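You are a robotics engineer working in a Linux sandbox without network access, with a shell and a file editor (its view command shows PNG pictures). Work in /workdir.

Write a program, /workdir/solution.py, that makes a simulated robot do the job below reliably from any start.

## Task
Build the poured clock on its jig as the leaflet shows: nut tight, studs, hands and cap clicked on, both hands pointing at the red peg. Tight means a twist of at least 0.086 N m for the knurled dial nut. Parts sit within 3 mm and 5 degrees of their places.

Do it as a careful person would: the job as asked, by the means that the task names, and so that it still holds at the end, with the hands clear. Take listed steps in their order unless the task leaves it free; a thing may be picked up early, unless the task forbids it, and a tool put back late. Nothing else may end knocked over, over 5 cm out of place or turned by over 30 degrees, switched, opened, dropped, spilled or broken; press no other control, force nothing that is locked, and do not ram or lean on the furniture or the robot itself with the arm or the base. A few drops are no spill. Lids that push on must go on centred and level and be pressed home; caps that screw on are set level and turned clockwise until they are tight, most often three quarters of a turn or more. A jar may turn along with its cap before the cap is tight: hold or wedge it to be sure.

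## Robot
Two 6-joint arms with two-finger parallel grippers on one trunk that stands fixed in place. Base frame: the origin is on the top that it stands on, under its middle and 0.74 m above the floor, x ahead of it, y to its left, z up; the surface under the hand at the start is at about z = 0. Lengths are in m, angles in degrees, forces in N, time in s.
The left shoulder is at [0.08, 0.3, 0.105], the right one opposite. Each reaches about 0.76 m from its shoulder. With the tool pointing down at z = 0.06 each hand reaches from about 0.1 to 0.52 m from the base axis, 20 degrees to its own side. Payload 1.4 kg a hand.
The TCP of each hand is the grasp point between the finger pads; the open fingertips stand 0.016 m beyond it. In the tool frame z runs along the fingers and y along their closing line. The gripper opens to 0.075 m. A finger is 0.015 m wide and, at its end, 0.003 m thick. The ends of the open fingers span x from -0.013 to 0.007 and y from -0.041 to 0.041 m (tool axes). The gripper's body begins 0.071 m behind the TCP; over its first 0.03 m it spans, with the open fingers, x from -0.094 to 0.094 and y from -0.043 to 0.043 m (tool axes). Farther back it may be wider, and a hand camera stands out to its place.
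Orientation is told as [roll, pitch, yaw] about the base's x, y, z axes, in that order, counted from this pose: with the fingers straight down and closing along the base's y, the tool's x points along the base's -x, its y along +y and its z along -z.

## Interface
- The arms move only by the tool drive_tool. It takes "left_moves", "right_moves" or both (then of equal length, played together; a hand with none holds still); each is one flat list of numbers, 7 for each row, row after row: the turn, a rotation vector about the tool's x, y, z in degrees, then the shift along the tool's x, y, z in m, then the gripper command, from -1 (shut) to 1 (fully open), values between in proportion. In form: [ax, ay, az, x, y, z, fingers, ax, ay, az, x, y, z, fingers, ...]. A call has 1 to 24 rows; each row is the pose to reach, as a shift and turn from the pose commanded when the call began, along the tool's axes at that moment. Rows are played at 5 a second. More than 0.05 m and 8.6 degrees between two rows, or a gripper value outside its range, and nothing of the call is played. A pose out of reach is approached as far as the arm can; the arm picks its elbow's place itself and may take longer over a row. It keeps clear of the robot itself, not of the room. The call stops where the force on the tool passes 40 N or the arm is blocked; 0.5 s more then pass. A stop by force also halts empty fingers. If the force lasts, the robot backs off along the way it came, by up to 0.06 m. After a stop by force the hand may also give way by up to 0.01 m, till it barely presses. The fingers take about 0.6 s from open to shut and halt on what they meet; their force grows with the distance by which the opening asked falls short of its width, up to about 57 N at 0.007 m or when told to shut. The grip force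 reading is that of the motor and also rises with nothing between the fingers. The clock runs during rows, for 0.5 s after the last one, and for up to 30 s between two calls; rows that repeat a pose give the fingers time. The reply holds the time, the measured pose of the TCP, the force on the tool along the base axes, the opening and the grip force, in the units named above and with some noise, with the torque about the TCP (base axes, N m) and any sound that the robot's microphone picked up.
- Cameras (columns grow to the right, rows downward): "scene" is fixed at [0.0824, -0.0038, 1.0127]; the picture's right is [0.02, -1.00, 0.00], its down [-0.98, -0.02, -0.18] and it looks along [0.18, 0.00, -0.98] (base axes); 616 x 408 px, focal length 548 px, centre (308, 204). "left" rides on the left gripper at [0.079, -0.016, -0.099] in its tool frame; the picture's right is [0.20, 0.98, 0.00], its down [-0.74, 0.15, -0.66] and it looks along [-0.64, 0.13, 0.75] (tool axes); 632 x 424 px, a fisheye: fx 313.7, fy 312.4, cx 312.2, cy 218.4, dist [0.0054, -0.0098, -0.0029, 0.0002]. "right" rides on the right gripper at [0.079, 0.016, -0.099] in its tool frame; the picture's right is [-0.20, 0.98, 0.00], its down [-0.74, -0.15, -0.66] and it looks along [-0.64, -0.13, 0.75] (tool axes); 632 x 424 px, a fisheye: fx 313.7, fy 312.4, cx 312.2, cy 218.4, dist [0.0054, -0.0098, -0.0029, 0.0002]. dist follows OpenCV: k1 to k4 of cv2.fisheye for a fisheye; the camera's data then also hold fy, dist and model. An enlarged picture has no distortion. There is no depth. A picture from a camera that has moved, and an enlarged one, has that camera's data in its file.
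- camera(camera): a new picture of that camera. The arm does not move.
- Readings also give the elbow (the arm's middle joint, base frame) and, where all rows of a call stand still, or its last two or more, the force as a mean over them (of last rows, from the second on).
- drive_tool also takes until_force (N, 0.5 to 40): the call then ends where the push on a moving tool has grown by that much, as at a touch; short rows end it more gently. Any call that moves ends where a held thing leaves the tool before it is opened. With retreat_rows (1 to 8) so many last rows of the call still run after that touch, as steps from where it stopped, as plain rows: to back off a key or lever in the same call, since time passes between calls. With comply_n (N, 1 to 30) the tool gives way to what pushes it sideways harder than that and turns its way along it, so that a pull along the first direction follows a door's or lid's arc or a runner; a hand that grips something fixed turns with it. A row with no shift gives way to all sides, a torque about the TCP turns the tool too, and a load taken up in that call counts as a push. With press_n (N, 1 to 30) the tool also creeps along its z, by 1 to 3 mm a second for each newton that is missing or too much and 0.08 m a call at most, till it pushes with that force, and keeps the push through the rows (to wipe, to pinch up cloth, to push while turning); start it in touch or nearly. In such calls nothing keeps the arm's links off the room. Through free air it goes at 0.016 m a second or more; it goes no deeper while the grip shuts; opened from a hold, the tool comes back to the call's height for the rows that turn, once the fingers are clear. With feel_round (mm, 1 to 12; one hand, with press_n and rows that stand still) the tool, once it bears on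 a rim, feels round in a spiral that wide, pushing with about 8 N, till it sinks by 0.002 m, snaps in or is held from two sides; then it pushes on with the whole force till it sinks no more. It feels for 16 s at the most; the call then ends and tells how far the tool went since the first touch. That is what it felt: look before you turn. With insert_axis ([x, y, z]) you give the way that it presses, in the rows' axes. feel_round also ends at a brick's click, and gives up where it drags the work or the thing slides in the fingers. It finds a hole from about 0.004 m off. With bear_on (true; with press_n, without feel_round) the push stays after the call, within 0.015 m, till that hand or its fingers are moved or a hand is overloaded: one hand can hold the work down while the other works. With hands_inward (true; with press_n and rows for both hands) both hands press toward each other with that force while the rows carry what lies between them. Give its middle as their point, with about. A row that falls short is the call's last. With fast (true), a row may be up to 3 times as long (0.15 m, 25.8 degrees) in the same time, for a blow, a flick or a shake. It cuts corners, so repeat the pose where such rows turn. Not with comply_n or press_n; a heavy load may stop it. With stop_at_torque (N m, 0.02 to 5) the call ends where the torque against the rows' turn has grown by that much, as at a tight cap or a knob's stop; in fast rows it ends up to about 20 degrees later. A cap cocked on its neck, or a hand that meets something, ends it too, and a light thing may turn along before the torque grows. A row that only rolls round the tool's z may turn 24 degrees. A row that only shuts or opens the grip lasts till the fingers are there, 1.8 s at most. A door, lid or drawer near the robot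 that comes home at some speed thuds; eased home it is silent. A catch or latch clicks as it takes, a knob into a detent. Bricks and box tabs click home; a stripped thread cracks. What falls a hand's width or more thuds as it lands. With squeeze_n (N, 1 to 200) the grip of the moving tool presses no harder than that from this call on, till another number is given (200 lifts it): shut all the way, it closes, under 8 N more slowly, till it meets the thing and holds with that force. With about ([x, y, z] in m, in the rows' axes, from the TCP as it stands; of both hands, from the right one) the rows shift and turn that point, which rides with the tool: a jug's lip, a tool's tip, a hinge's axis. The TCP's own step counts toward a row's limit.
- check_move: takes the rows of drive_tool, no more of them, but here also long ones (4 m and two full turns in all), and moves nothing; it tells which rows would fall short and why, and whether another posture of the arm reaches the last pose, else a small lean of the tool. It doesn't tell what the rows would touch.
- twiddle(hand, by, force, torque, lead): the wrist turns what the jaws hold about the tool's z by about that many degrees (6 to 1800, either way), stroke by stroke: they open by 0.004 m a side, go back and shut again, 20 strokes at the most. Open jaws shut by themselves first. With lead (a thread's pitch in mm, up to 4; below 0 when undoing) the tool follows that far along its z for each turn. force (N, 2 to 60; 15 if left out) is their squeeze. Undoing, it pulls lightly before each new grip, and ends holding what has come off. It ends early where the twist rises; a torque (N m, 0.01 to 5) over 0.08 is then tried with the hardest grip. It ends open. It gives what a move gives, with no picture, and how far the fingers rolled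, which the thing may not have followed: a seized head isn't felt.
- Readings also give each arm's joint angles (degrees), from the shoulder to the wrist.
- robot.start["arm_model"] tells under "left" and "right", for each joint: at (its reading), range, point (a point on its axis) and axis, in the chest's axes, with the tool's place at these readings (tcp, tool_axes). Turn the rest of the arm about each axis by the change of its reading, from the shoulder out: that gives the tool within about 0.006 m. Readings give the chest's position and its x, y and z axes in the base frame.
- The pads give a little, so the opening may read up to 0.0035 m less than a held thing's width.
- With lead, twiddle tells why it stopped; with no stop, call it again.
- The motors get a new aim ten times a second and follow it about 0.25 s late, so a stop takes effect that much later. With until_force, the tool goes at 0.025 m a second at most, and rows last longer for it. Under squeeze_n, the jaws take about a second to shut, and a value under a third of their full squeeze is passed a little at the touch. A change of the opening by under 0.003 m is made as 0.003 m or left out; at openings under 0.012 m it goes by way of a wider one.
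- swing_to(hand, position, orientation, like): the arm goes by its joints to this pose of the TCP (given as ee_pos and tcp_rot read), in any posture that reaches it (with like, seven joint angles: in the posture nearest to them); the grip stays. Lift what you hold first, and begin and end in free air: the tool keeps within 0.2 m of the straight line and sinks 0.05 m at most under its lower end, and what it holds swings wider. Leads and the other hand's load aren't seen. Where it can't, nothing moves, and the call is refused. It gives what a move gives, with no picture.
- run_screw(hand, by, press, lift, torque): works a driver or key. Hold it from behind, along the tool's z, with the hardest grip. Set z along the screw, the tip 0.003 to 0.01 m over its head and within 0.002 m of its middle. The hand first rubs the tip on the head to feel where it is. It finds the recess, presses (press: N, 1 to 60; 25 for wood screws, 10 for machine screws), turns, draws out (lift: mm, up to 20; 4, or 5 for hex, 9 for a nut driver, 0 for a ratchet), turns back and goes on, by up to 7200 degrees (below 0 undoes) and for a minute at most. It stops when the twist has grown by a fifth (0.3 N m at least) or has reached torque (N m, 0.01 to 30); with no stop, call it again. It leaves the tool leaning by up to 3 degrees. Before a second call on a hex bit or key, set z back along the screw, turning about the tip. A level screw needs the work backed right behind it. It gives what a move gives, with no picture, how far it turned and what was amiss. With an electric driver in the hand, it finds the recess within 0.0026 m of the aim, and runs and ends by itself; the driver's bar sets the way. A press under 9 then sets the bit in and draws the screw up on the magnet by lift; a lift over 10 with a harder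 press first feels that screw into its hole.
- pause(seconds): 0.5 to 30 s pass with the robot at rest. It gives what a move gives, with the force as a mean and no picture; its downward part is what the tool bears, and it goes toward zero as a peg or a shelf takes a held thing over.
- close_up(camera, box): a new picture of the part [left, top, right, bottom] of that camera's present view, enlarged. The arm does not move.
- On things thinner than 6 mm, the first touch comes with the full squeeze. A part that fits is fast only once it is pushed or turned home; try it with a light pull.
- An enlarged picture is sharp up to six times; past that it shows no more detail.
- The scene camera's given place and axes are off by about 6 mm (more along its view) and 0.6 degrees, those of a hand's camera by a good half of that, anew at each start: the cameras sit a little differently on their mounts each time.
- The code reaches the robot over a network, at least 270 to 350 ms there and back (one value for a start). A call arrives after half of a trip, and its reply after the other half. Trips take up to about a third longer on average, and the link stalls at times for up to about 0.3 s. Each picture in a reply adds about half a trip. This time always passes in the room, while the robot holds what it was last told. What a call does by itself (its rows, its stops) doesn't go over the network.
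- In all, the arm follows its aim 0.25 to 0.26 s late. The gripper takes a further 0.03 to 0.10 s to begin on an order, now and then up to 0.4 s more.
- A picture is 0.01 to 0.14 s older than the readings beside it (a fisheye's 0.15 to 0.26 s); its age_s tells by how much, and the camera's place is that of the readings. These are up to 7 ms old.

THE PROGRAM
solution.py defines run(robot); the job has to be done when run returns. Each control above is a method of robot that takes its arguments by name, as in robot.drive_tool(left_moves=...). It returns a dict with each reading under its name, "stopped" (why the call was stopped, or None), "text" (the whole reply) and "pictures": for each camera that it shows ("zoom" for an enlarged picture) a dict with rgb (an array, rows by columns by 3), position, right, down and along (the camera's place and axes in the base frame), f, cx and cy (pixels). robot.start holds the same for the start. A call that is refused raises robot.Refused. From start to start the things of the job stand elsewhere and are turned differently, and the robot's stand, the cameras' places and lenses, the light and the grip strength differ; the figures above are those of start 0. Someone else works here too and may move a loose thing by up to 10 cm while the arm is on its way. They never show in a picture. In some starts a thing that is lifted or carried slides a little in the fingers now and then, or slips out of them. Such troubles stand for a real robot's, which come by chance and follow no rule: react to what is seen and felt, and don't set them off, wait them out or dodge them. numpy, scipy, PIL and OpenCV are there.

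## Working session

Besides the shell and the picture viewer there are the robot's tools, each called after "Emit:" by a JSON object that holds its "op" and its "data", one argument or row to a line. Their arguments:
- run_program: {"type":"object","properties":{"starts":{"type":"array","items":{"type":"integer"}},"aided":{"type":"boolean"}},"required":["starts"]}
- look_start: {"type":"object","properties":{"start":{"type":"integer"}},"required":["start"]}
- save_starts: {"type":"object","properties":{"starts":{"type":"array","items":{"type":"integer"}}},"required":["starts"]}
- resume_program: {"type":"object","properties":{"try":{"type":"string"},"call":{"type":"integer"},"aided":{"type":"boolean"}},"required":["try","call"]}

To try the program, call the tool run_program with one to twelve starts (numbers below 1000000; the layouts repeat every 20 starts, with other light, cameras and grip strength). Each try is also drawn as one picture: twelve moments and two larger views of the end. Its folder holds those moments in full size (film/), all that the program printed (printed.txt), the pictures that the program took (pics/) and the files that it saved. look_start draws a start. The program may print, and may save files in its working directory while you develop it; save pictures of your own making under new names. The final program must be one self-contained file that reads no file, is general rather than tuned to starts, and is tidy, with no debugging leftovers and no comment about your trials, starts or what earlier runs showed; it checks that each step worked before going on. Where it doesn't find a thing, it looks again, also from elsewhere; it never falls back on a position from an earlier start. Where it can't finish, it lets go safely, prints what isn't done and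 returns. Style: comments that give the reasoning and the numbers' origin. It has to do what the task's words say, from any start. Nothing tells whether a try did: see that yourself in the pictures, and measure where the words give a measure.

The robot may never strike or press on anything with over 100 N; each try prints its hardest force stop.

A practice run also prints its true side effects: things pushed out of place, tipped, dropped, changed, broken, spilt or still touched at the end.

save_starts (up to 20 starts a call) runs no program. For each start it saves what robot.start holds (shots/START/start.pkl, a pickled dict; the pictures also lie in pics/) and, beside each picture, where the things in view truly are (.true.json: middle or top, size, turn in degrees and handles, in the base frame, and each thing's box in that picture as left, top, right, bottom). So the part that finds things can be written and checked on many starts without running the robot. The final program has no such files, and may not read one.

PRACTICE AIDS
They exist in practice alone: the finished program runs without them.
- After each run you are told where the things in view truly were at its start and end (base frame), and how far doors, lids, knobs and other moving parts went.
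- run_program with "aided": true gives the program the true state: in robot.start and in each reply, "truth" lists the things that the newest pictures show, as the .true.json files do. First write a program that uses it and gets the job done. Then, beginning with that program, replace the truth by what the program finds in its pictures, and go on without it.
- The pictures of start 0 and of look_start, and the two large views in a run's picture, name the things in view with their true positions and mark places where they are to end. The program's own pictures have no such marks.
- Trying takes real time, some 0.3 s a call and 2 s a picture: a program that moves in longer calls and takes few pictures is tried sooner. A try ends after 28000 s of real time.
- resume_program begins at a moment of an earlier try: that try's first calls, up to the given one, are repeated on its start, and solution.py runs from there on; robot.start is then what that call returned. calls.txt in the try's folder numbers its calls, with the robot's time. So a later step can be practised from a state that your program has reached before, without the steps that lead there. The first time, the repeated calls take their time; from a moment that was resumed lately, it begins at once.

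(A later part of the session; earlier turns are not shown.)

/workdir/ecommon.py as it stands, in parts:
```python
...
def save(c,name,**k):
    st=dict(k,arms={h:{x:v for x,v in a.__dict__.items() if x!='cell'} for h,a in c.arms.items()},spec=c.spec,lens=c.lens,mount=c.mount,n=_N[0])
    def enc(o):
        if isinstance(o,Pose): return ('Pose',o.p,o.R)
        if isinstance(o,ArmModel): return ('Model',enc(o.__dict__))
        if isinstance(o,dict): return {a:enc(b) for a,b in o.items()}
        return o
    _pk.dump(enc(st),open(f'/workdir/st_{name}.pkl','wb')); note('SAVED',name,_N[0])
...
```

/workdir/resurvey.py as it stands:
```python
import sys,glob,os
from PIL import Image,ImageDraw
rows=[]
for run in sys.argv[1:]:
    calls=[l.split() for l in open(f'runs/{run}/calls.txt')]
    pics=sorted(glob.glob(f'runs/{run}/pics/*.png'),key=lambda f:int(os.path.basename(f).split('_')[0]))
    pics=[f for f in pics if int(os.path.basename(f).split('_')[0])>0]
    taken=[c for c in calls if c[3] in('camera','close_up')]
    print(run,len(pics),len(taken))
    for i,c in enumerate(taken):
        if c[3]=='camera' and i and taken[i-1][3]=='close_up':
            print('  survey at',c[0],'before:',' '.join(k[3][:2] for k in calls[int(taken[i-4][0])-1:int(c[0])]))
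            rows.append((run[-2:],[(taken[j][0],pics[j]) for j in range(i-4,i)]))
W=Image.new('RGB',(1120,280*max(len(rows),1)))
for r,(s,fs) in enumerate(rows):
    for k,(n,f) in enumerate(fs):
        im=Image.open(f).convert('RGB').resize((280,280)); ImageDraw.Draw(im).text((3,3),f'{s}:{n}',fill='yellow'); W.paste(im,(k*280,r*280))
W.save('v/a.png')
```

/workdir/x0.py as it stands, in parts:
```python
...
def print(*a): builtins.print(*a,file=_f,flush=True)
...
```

View /workdir/runs/080_start98/film.png

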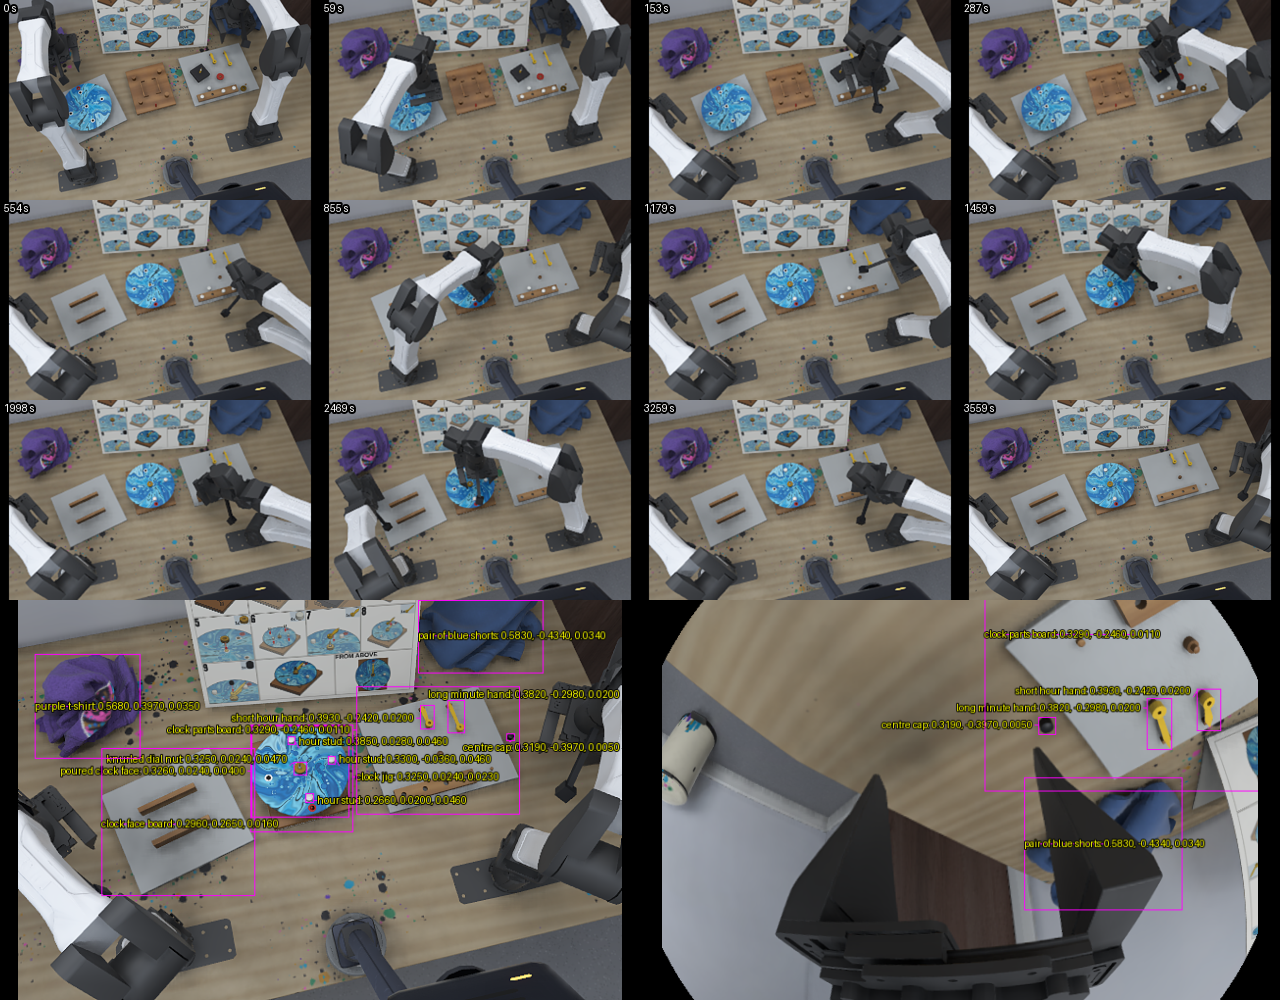

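View /workdir/v/a.png

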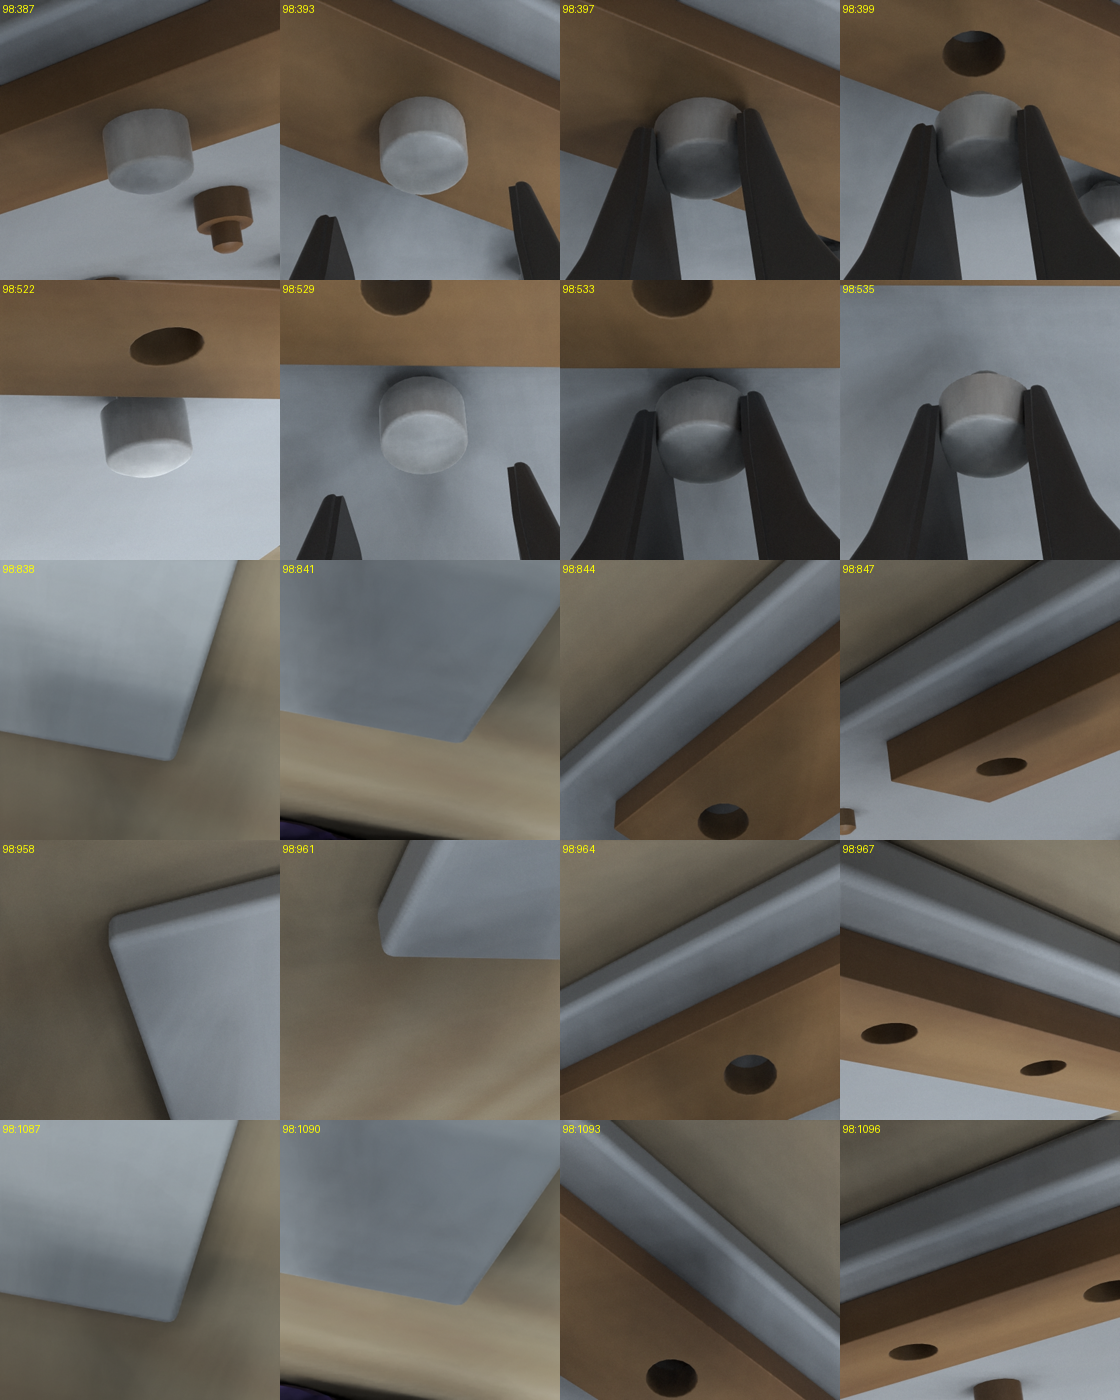

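```bash
cd /workdir && sed -n 398,404p runs/080_start98/calls.txt; sed -n 534,540p runs/080_start98/calls.txt; sed -n 325,330p runs/079_start92/calls.txt; sed -n 627,650p solution.py; sed -n 483,517p solution.py; ls runs/080_start98/film; cat > sv.py <<'E'
import glob,os,sys
from PIL import Image,ImageDraw
run,lo,hi=sys.argv[1],int(sys.argv[2]),int(sys.argv[3])
calls=[l.split() for l in open(f'runs/{run}/calls.txt')]
pics=sorted(glob.glob(f'runs/{run}/pics/*.png'),key=lambda f:int(os.path.basename(f).split('_')[0])); pics=[f for f in pics if int(os.path.basename(f).split('_')[0])>0]
taken=[c for c in calls if c[3] in('camera','close_up')]
sel=[(c[0],p) for c,p in zip(taken,pics) if lo<=int(c[0])<=hi and c[3]=='camera']
sel=[sel[int(i)] for i in sys.argv[4].split(',')]
W=Image.new('RGB',(632*3,330*((len(sel)+2)//3)))
for k,(n,f) in enumerate(sel):
    im=Image.open(f).convert('RGB').crop((0,0,632,330)); ImageDraw.Draw(im).text((3,3),f'{n} {os.path.basename(f)}',fill='red'); W.paste(im,(k%3*632,k//3*330))
W.save('v/c.png')
E
python3 sv.py 080_start98 1099 1176 0,3,4,5,8,9,10,11,12,22,23,25
```

```text
398 1140.4 s drive_tool
399 1140.8 s close_up
400 1144.5 s drive_tool
401 1146.4 s drive_tool
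402 1152.4 s drive_tool
403 1154.3 s drive_tool
404 1154.7 s camera
534 1499.5 s drive_tool
535 1499.9 s close_up
536 1503.3 s drive_tool
537 1505.2 s drive_tool
538 1511.5 s drive_tool
539 1512.8 s drive_tool
540 1513.2 s camera
325 973.0 s drive_tool
326 973.4 s close_up
327 976.0 s drive_tool
328 977.9 s drive_tool
329 983.7 s drive_tool
330 984.0 s camera
class Cell:
    """The robot with its latest readings."""

    def __init__(self, robot):
        self.robot, self.readings, self.spec = robot, robot.start, robot.start["arm_model"]
        self.roofs = []  # the face once it is mounted; it overhangs the jig
        self.unsnapped = 0  # how many parts have yet to be heard snapping home
        self.arms = {hand: Arm(self, hand) for hand in HANDS}

    def call(self, name, **arguments):
        try:
            reply = getattr(self.robot, name)(**arguments)
        except self.robot.Refused as refusal:
            for arm in self.arms.values():
                arm.aim = None
            raise Stuck(f"the robot refuses a call ({refusal})") from refusal
        if "left_ee_pos" in reply:
            self.readings = reply
        # A push fit snaps as it goes home, and pops if it comes off again.
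        for sound in re.findall("snap|click|pop", " ".join(re.findall("heard:.*", reply["text"]))):
            self.unsnapped = self.unsnapped + 1 if sound == "pop" else max(self.unsnapped - 1, 0)
        return reply


    def go(self, *targets, opening=None, stride=0.035, touch=False, shake=0.0, **options):
        """Move in straight lines through the targets; the last call's reply is returned.

        touch: the move is meant to end against something.
        shake: degrees by which all joints swing to and fro, dying away over the last 14 rows. This works off
        their friction and play, and cuts the scatter at the fingertips from 1 mm to 0.3 mm.
        """
        if opening is not None:
            self.opening = opening
        poses, last = [], self.pose
        for target in targets:
            poses += line(last, target, stride)
            last = target
        swings = np.zeros(len(poses))
        if shake:
            poses += [last] * (15 - min(len(poses), 9) if touch else 14)
            swings = np.r_[np.zeros(len(poses) - 15), shake * np.linspace(1, 0, 15) * (-1) ** np.arange(15)]
        for first in range(0, len(poses), 24):
            base = self.read_pose if self.aim is None else self.aim.toward(self.read_pose, self.make_up)
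            q, rows = self.q, []
            for pose, swing in list(zip(poses, swings))[first:first + 24]:
                self.aim, found = self.aim_for(pose, q)
                q = q if found is None else found
                step = base.inv() @ self.aim
                if swing:
                    step = step @ self.model.chain(q)[2].inv() @ self.model.chain(q + swing * SWING)[2]
                rows += [*turn_of(step.R), *step.p, self.fingers]
            reply = self.drive(rows, **options)
            # Rows count from the commanded pose. A miss after a shake is a real offset and is made up in the next
            # move; otherwise it is mostly friction, and against a thing it is the push.
            self.make_up = 0.0 if touch else 0.6 if shake else 0.3
            if reply["stopped"] or not touch and length(self.aim.p - self.read_pose.p) > 5 * MM:
                self.aim = None
                break
        return reply
00_0s.png
01_59s.png
02_153s.png
03_287s.png
04_554s.png
05_855s.png
06_1179s.png
07_1459s.png
08_1998s.png
09_2469s.png
10_3259s.png
11_3559s.png
```

View /workdir/v/c.png

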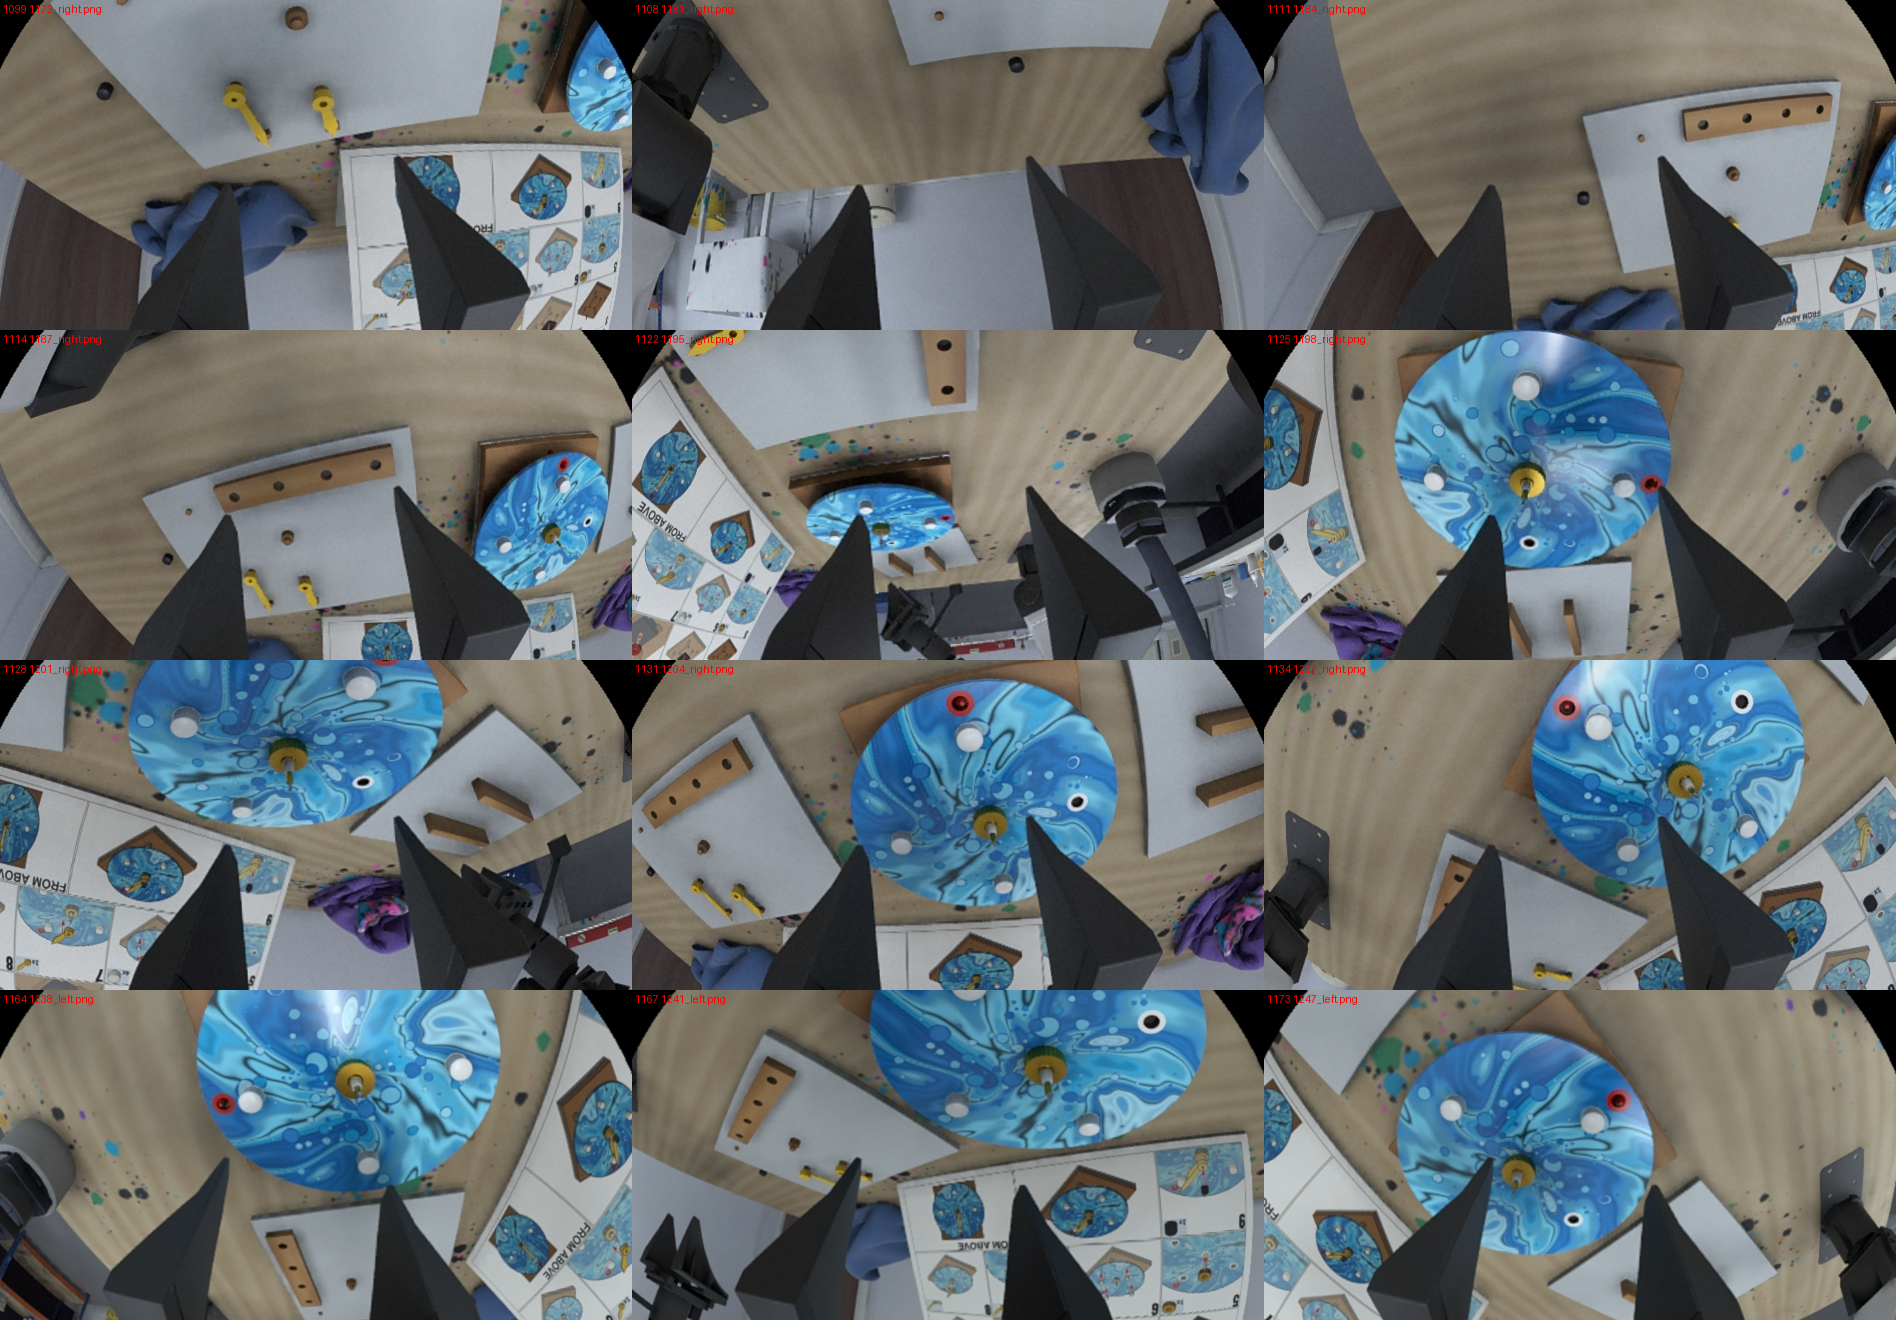

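```bash
cd /workdir && python3 - <<'E'
import glob,os,json
import numpy as np
from PIL import Image,ImageDraw
run='080_start98'
calls=[l.split() for l in open(f'runs/{run}/calls.txt')]
pics=sorted(glob.glob(f'runs/{run}/pics/*.png'),key=lambda f:int(os.path.basename(f).split('_')[0])); pics=[f for f in pics if int(os.path.basename(f).split('_')[0])>0]
taken=[c for c in calls if c[3] in('camera','close_up')]
def survey(lo): return [p for c,p in zip(taken,pics) if lo<=int(c[0]) and c[3]=='camera'][:26]
W=Image.new('RGB',(1600,1320))
k=0
for lo in (404,540,1099):
    s=survey(lo)
    for i,box in ((8,(140,110,340,220)),(21,(290,110,490,220))):
        im=Image.open(s[i]).convert('RGB').crop(box).resize((800,440),Image.LANCZOS)
        im=Image.fromarray((255*(np.array(im)/255.)**0.6).astype('uint8'))
        ImageDraw.Draw(im).text((3,3),f'{lo} {os.path.basename(s[i])}',fill='red'); W.paste(im,(k%2*800,k//2*440)); k+=1
W.save('v/c.png')
a=[Image.open(f'runs/{run}/film/{n}.png').convert('RGB') for n in ('06_1179s','11_3559s')]
print(a[0].size)
W=Image.new('RGB',(1800,680))
for i,im in enumerate(a): W.paste(im.resize((900,680),Image.LANCZOS),(900*i,0))
W.save('v/d.png')
E
python3 strip.py 080_start98 480 760; sed -n 930,972p solution.py
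```

```text
(640, 400)
FINGER = Shape(spacing=0.4, lines=[
    [(x, side * (37.5 + out), z) for x, out, z in points] for side in (1, -1) for points in (
        [(5.6, 0, 15.7), (-4.4, 0, 16), (-15.7, 0, 4.6)],
        [(6, 1.2, 16), (6, 2.1, 16.1), (6, 2.8, 15.2), (6, 5.3, 1), (6, 6.4, -5)])])

# Every part's frame has its origin on its axis, at its underside (a stud's: under its head).
STUD_HOLES = [(60.2, 0), (0, 60.2), (-60.2, 0), (0, -60.2)]
PEG_RADIUS = 79.3
FACE = Shape([drum(89.9, 0, 5)], rings=[(x, y, radius, 5) for x, y in [(0, 0), (PEG_RADIUS, 0)] + STUD_HOLES
                                      for radius in (4.3, 7.4)])
FACE_RADIUS = FACE.bounds[1, 0]
HOLE = Shape(rings=[(0, 0, 4.3, 0), (0, 0, 7.4, 0)], spacing=0.5)
# From the bottom up: the threaded bush, the hour pipe, the minute arbor and the cap's pin, each with a chamfer.
SHAFT_PROFILE = [(4, 16), (4, 33.2), (3.3, 34), (2.75, 34), (2.75, 40.6), (2, 41.7), (1.8, 41.7), (1.8, 48.6),
                 (1.25, 49.5), (1, 49.5), (1, 53.7), (0.45, 54.5)]
MOVEMENT = Shape([(0, 0, SHAFT_PROFILE)], cushion=(28, 16, 2.5), spacing=0.8)
SHAFT = Shape([(0, 0, SHAFT_PROFILE)], spacing=0.4)
JIG = Shape([drum(7.8, 18, 38, x, y) for x in (50, -50) for y in (50, -50)]
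            + [(PEG_RADIUS, 0, [(3, 18), (3, 42), (1.5, 46)])],
            [(oblong(-89.8, 89.8, -74.6, 74.6), 0, 18)]
            + [(oblong(-33, 33, *sorted((29 * s, 33 * s))), 18, 26) for s in (1, -1)]
            + [(oblong(*sorted((29 * t, 33 * t)), *sorted((14 * s, 29 * s))), 18, 26) for s in (1, -1) for t in (1, -1)],
            spacing=2)
WASHER = Shape([drum(14, 0, 4)], rings=[(0, 0, 4.55, 4)], spacing=0.7)
NUT = Shape([drum(10.8, 0, 8)], rings=[(0, 0, 4.35, 8)], spacing=0.7)
CAP = Shape([(0, 0, [(6.1, 0), (6.1, 7.8), (5, 9.1), (3, 10)])], spacing=0.5)
# The crease under the cap's dome and its bore tell which end is up, but are too dark to be seen between the fingers.
BORE = Shape(rings=[(0, 0, 1.2, 0)], spacing=0.4)
CAP_ENDS = Shape([(0, 0, [(6.05, 0), (6.05, 7.9), (4.6, 9.1), (1.5, 10)])], rings=[(0, 0, 1.2, 0)], spacing=0.5)
STUD = Shape([(0, 0, [(3, -4.6), (4, -3.3), (4, 0), (7, 0), (7, 7.7), (5.4, 9), (1.6, 9.9)])], spacing=0.5)
HOUR, MINUTE = POINTERS = [
    Shape([drum(7.5, 0, 7.6)], [([(6.5, -3), (waist, -half), (tip, 0), (waist, half), (6.5, 3)], 0, 2)],
          [(0, 0, bore, 7.6)], spacing=0.7)
    for waist, half, tip, bore in [(32.2, 5.5, 45.8, 2.95), (47.6, 4, 67.6, 2.05)]]
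# The parts board: its rack for the studs, and the rests and pins of the washer, the two hands and the nut.
RACK_HOLES = [(-80, y) for y in (95, 53, 11, -31)]
BOARD = Shape([drum(10, 9, 16, -20, 0), drum(3, 16, 21, -20, 0), drum(2.8, 9, 15, -75, -85)]
              + [drum(5.8, 9, 16, x, y) for x, y in [(46, 0), (78, 0), (21, -54), (68, -54)]]
              + [drum(1.5, 16, 21, x, y) for x, y in [(46, 0), (21, -54)]],
              [(oblong(-104.8, 104.8, -129.8, 129.8), 0, 9), (oblong(-94, -66, -46, 110), 9, 17.5)],
              [(x, y, 5, 17.5) for x, y in RACK_HOLES], spacing=2.5)
# Kept clear: the plate that each arm stands on, and the leaflet and the clothes past the board's far edge.
FOOT = Shape(blocks=[(oblong(-42, 42, -108, 108), 0, 35)], spacing=50)
```

View /workdir/v/c.png

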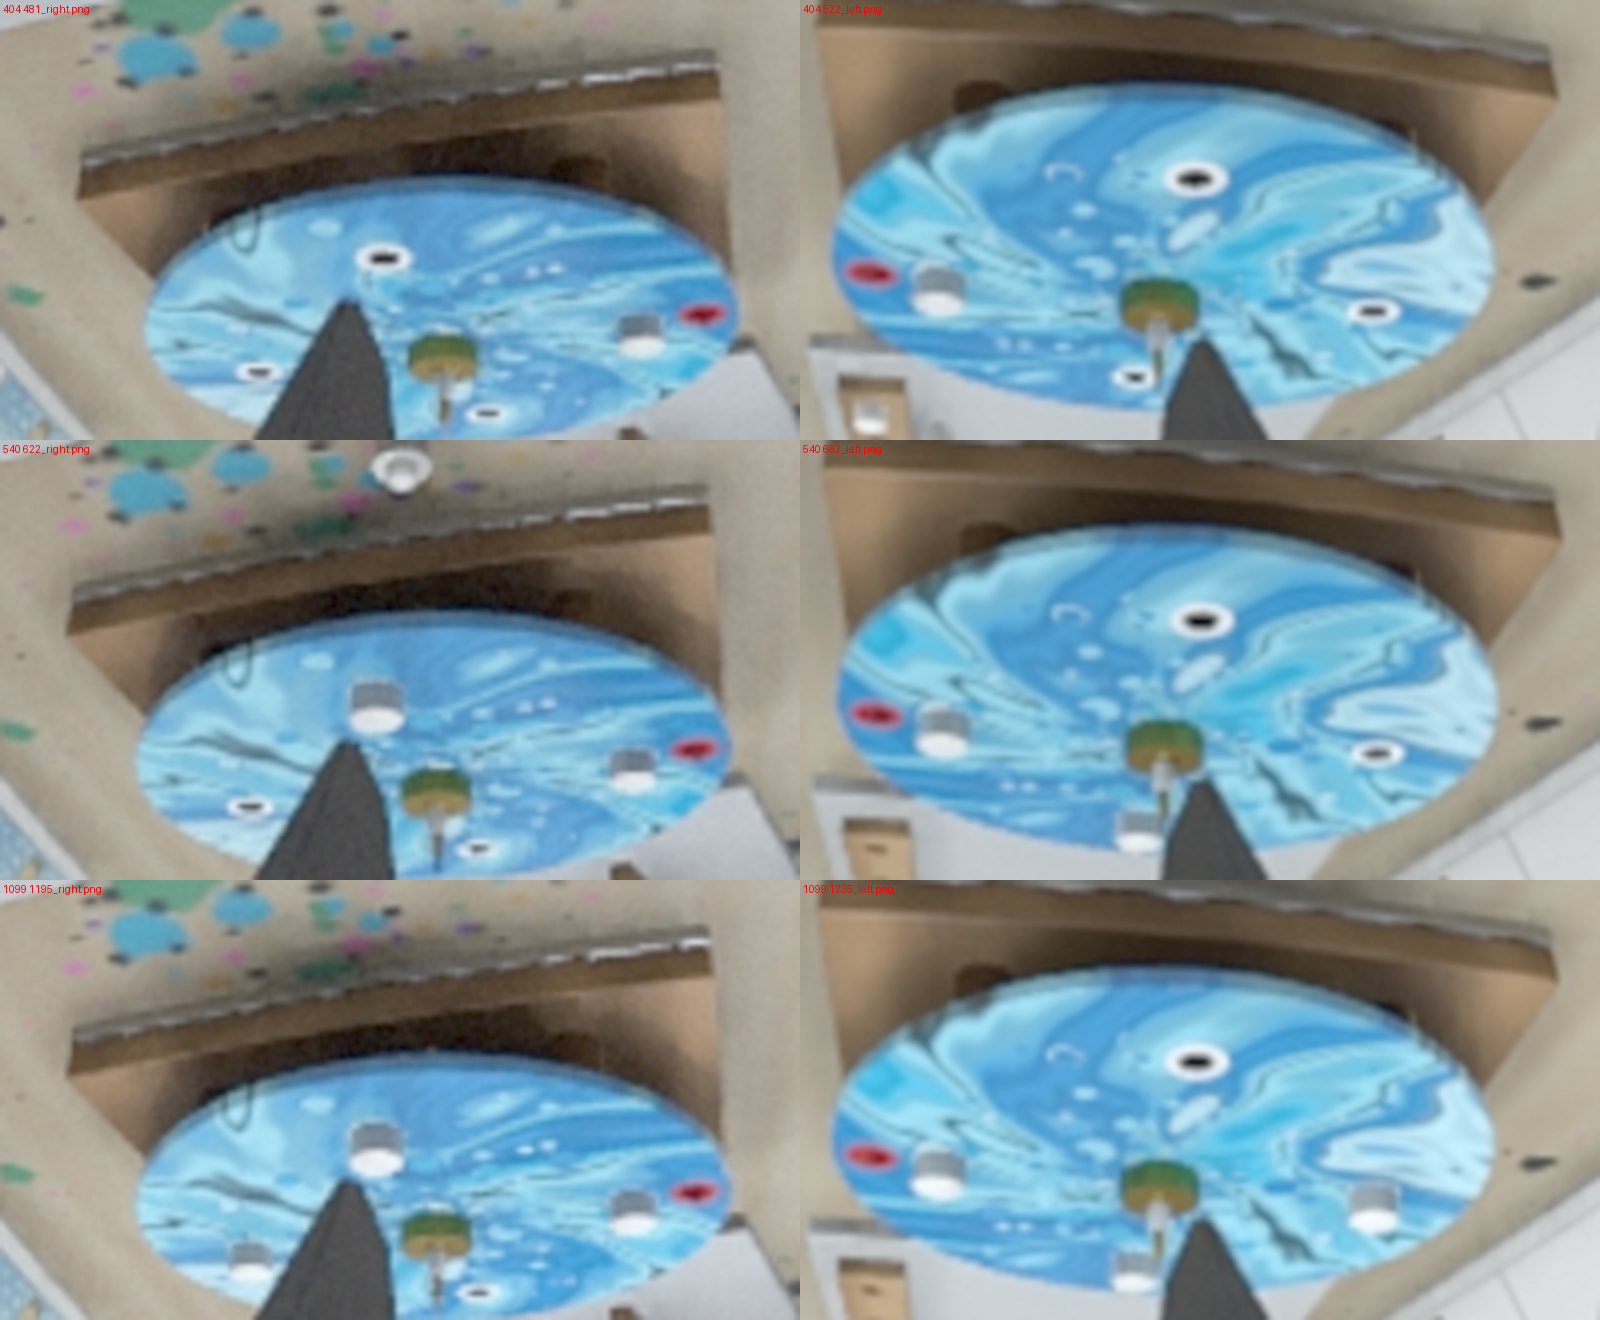

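View /workdir/v/a.png

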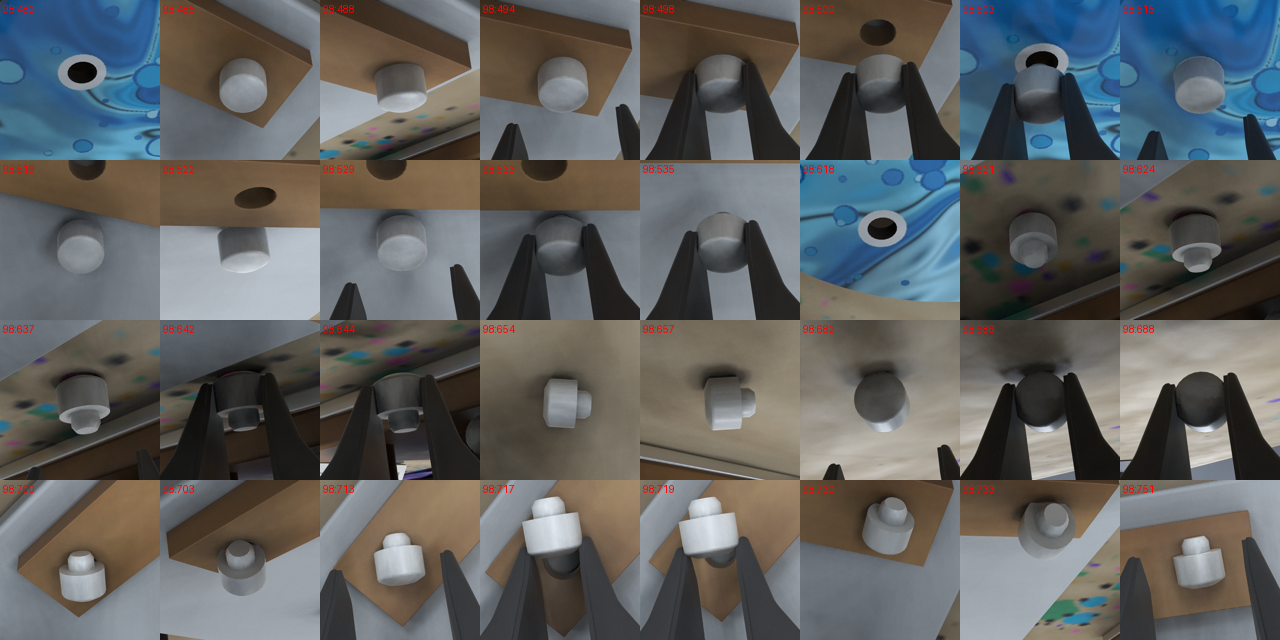

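```bash
cd /workdir && python3 - <<'E'
import glob,os,json
import numpy as np
from PIL import Image,ImageDraw
run='080_start98'
calls=[l.split() for l in open(f'runs/{run}/calls.txt')]
pics=sorted(glob.glob(f'runs/{run}/pics/*.png'),key=lambda f:int(os.path.basename(f).split('_')[0])); pics=[f for f in pics if int(os.path.basename(f).split('_')[0])>0]
taken=[c for c in calls if c[3] in('camera','close_up')]
d={int(c[0]):p for c,p in zip(taken,pics)}
W=Image.new('RGB',(1400,700))
for k,n in enumerate((642,644)):
    im=Image.open(d[n]).convert('RGB'); print(im.size,d[n]); im=im.resize((700,700))
    W.paste(Image.fromarray((255*(np.array(im)/255.)**0.55).astype('uint8')),(700*k,0))
W.save('v/c.png')
print(open(d[644][:-4]+'.json').read()[:600] if os.path.exists(d[644][:-4]+'.json') else 'no json')
E
sed -n 385,402p solution.py; sed -n 468,482p solution.py
```

```text
(632, 632) runs/080_start98/pics/703_zoom.png
(632, 632) runs/080_start98/pics/705_zoom.png
{"position": [0.2323, -0.1949, 0.0451], "right": [-0.766, 0.6249, 0.1509], "down": [0.1873, -0.0076, 0.9822], "along": [0.615, 0.7807, -0.1112], "f": 2133.6, "cx": 324.4, "cy": 572.7, "age_s": 0.248}
    for i, hand in enumerate(HANDS):
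        models[hand].errors = (mean + state * spread)[i * k:(i + 1) * k]
    for picture, axes, place in zip(pictures, *cameras()[:2]):
        picture.pose = Pose(place, axes)
    return float(np.median(size) * pictures[0].focal[0])


# ---------------------------------------------------------------- moving and looking

FULL_OPENING = 0.075
LET_GO = 8 * MM  # how much wider than a part the fingers open to leave it
CLEAR_LEVEL = 0.086  # the finished clock stands 78 mm high, and nothing near it is taller
TURNING_RADIUS = 0.2  # nearer to the arm's upright axis, a turning hand's camera meets the shoulder
# Outer corners of the open fingers and of the camera (tool frame), as one hand's camera shows the other hand.
GRIPPER = np.array([(x, side * y, z) for side in (1, -1) for x, y, z in [
    (7, 41, 16), (-13, 41, 16), (-96, 62, -54), (92, 30, -96), (104, 30, -111)]]) * MM
SWING = np.array([1, 1, -1, 1, 1, 1.3])  # how the joints share a shake


    @property
    def fingers(self):
        return float(np.clip(2 * self.opening / FULL_OPENING - 1, -1, 1))

    def drive(self, rows, **options):
        reply = self.cell.call("drive_tool", **{self.hand + "_moves": [float(v) for v in rows]}, **options)
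        if reply["stopped"]:
            self.aim = None
        if self.load is not None and self.width < self.load.kind.width - 5 * MM:
            kind, self.load, self.aim = self.load.kind, None, None
            self.set_fingers(kind.width + LET_GO, 4)  # they may have shut on the shaft, and must not lift that
            raise Lost(f"the {kind.name} is not in the fingers")
        return reply
```

View /workdir/v/c.png

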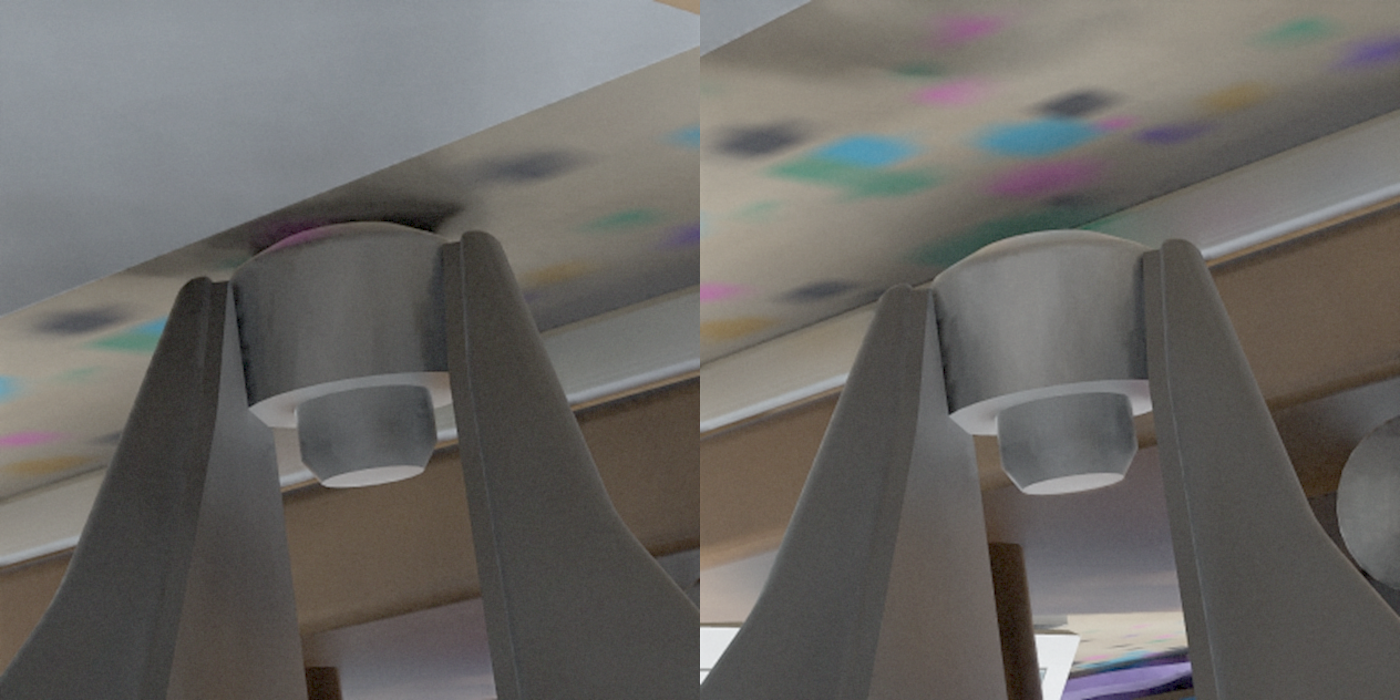

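```bash
cd /workdir && cmp solution.py solution_079.py && python3 resurvey.py 079_start89 079_start90 079_start91 079_start93 079_start94 080_start95 080_start96 080_start97 080_start99 080_start100 && python3 -c "
from PIL import Image
im=Image.open('v/a.png'); w,h=im.size; im.resize((w*5//7,h*5//7)).save('v/b.png')"
```

```text
079_start89 162 162
  survey at 156 before: cl ch ch dr dr cl dr dr dr cl dr cl dr dr dr dr ca
079_start90 162 162
  survey at 173 before: cl dr cl dr dr cl dr dr dr dr dr dr cl dr dr dr dr dr dr dr dr dr ca
079_start91 192 192
  survey at 539 before: cl ch dr cl ch dr cl ch dr cl dr dr dr ca
079_start93 167 167
  survey at 189 before: cl ch dr cl ch dr cl ch dr cl dr dr dr ca
079_start94 170 170
  survey at 462 before: cl ch dr cl ch dr cl ch dr cl dr dr dr ca
080_start95 131 131
080_start96 220 220
  survey at 140 before: cl dr dr cl dr cl dr cl dr dr dr dr dr dr ca
  survey at 265 before: cl ch ch ch ch ch ch ch ch ch ch dr dr cl dr dr dr cl dr cl dr dr dr dr ca
080_start97 125 125
080_start99 152 152
  survey at 108 before: cl dr dr dr cl dr cl dr dr cl dr ch dr dr dr dr dr dr dr dr ca
080_start100 135 135
```

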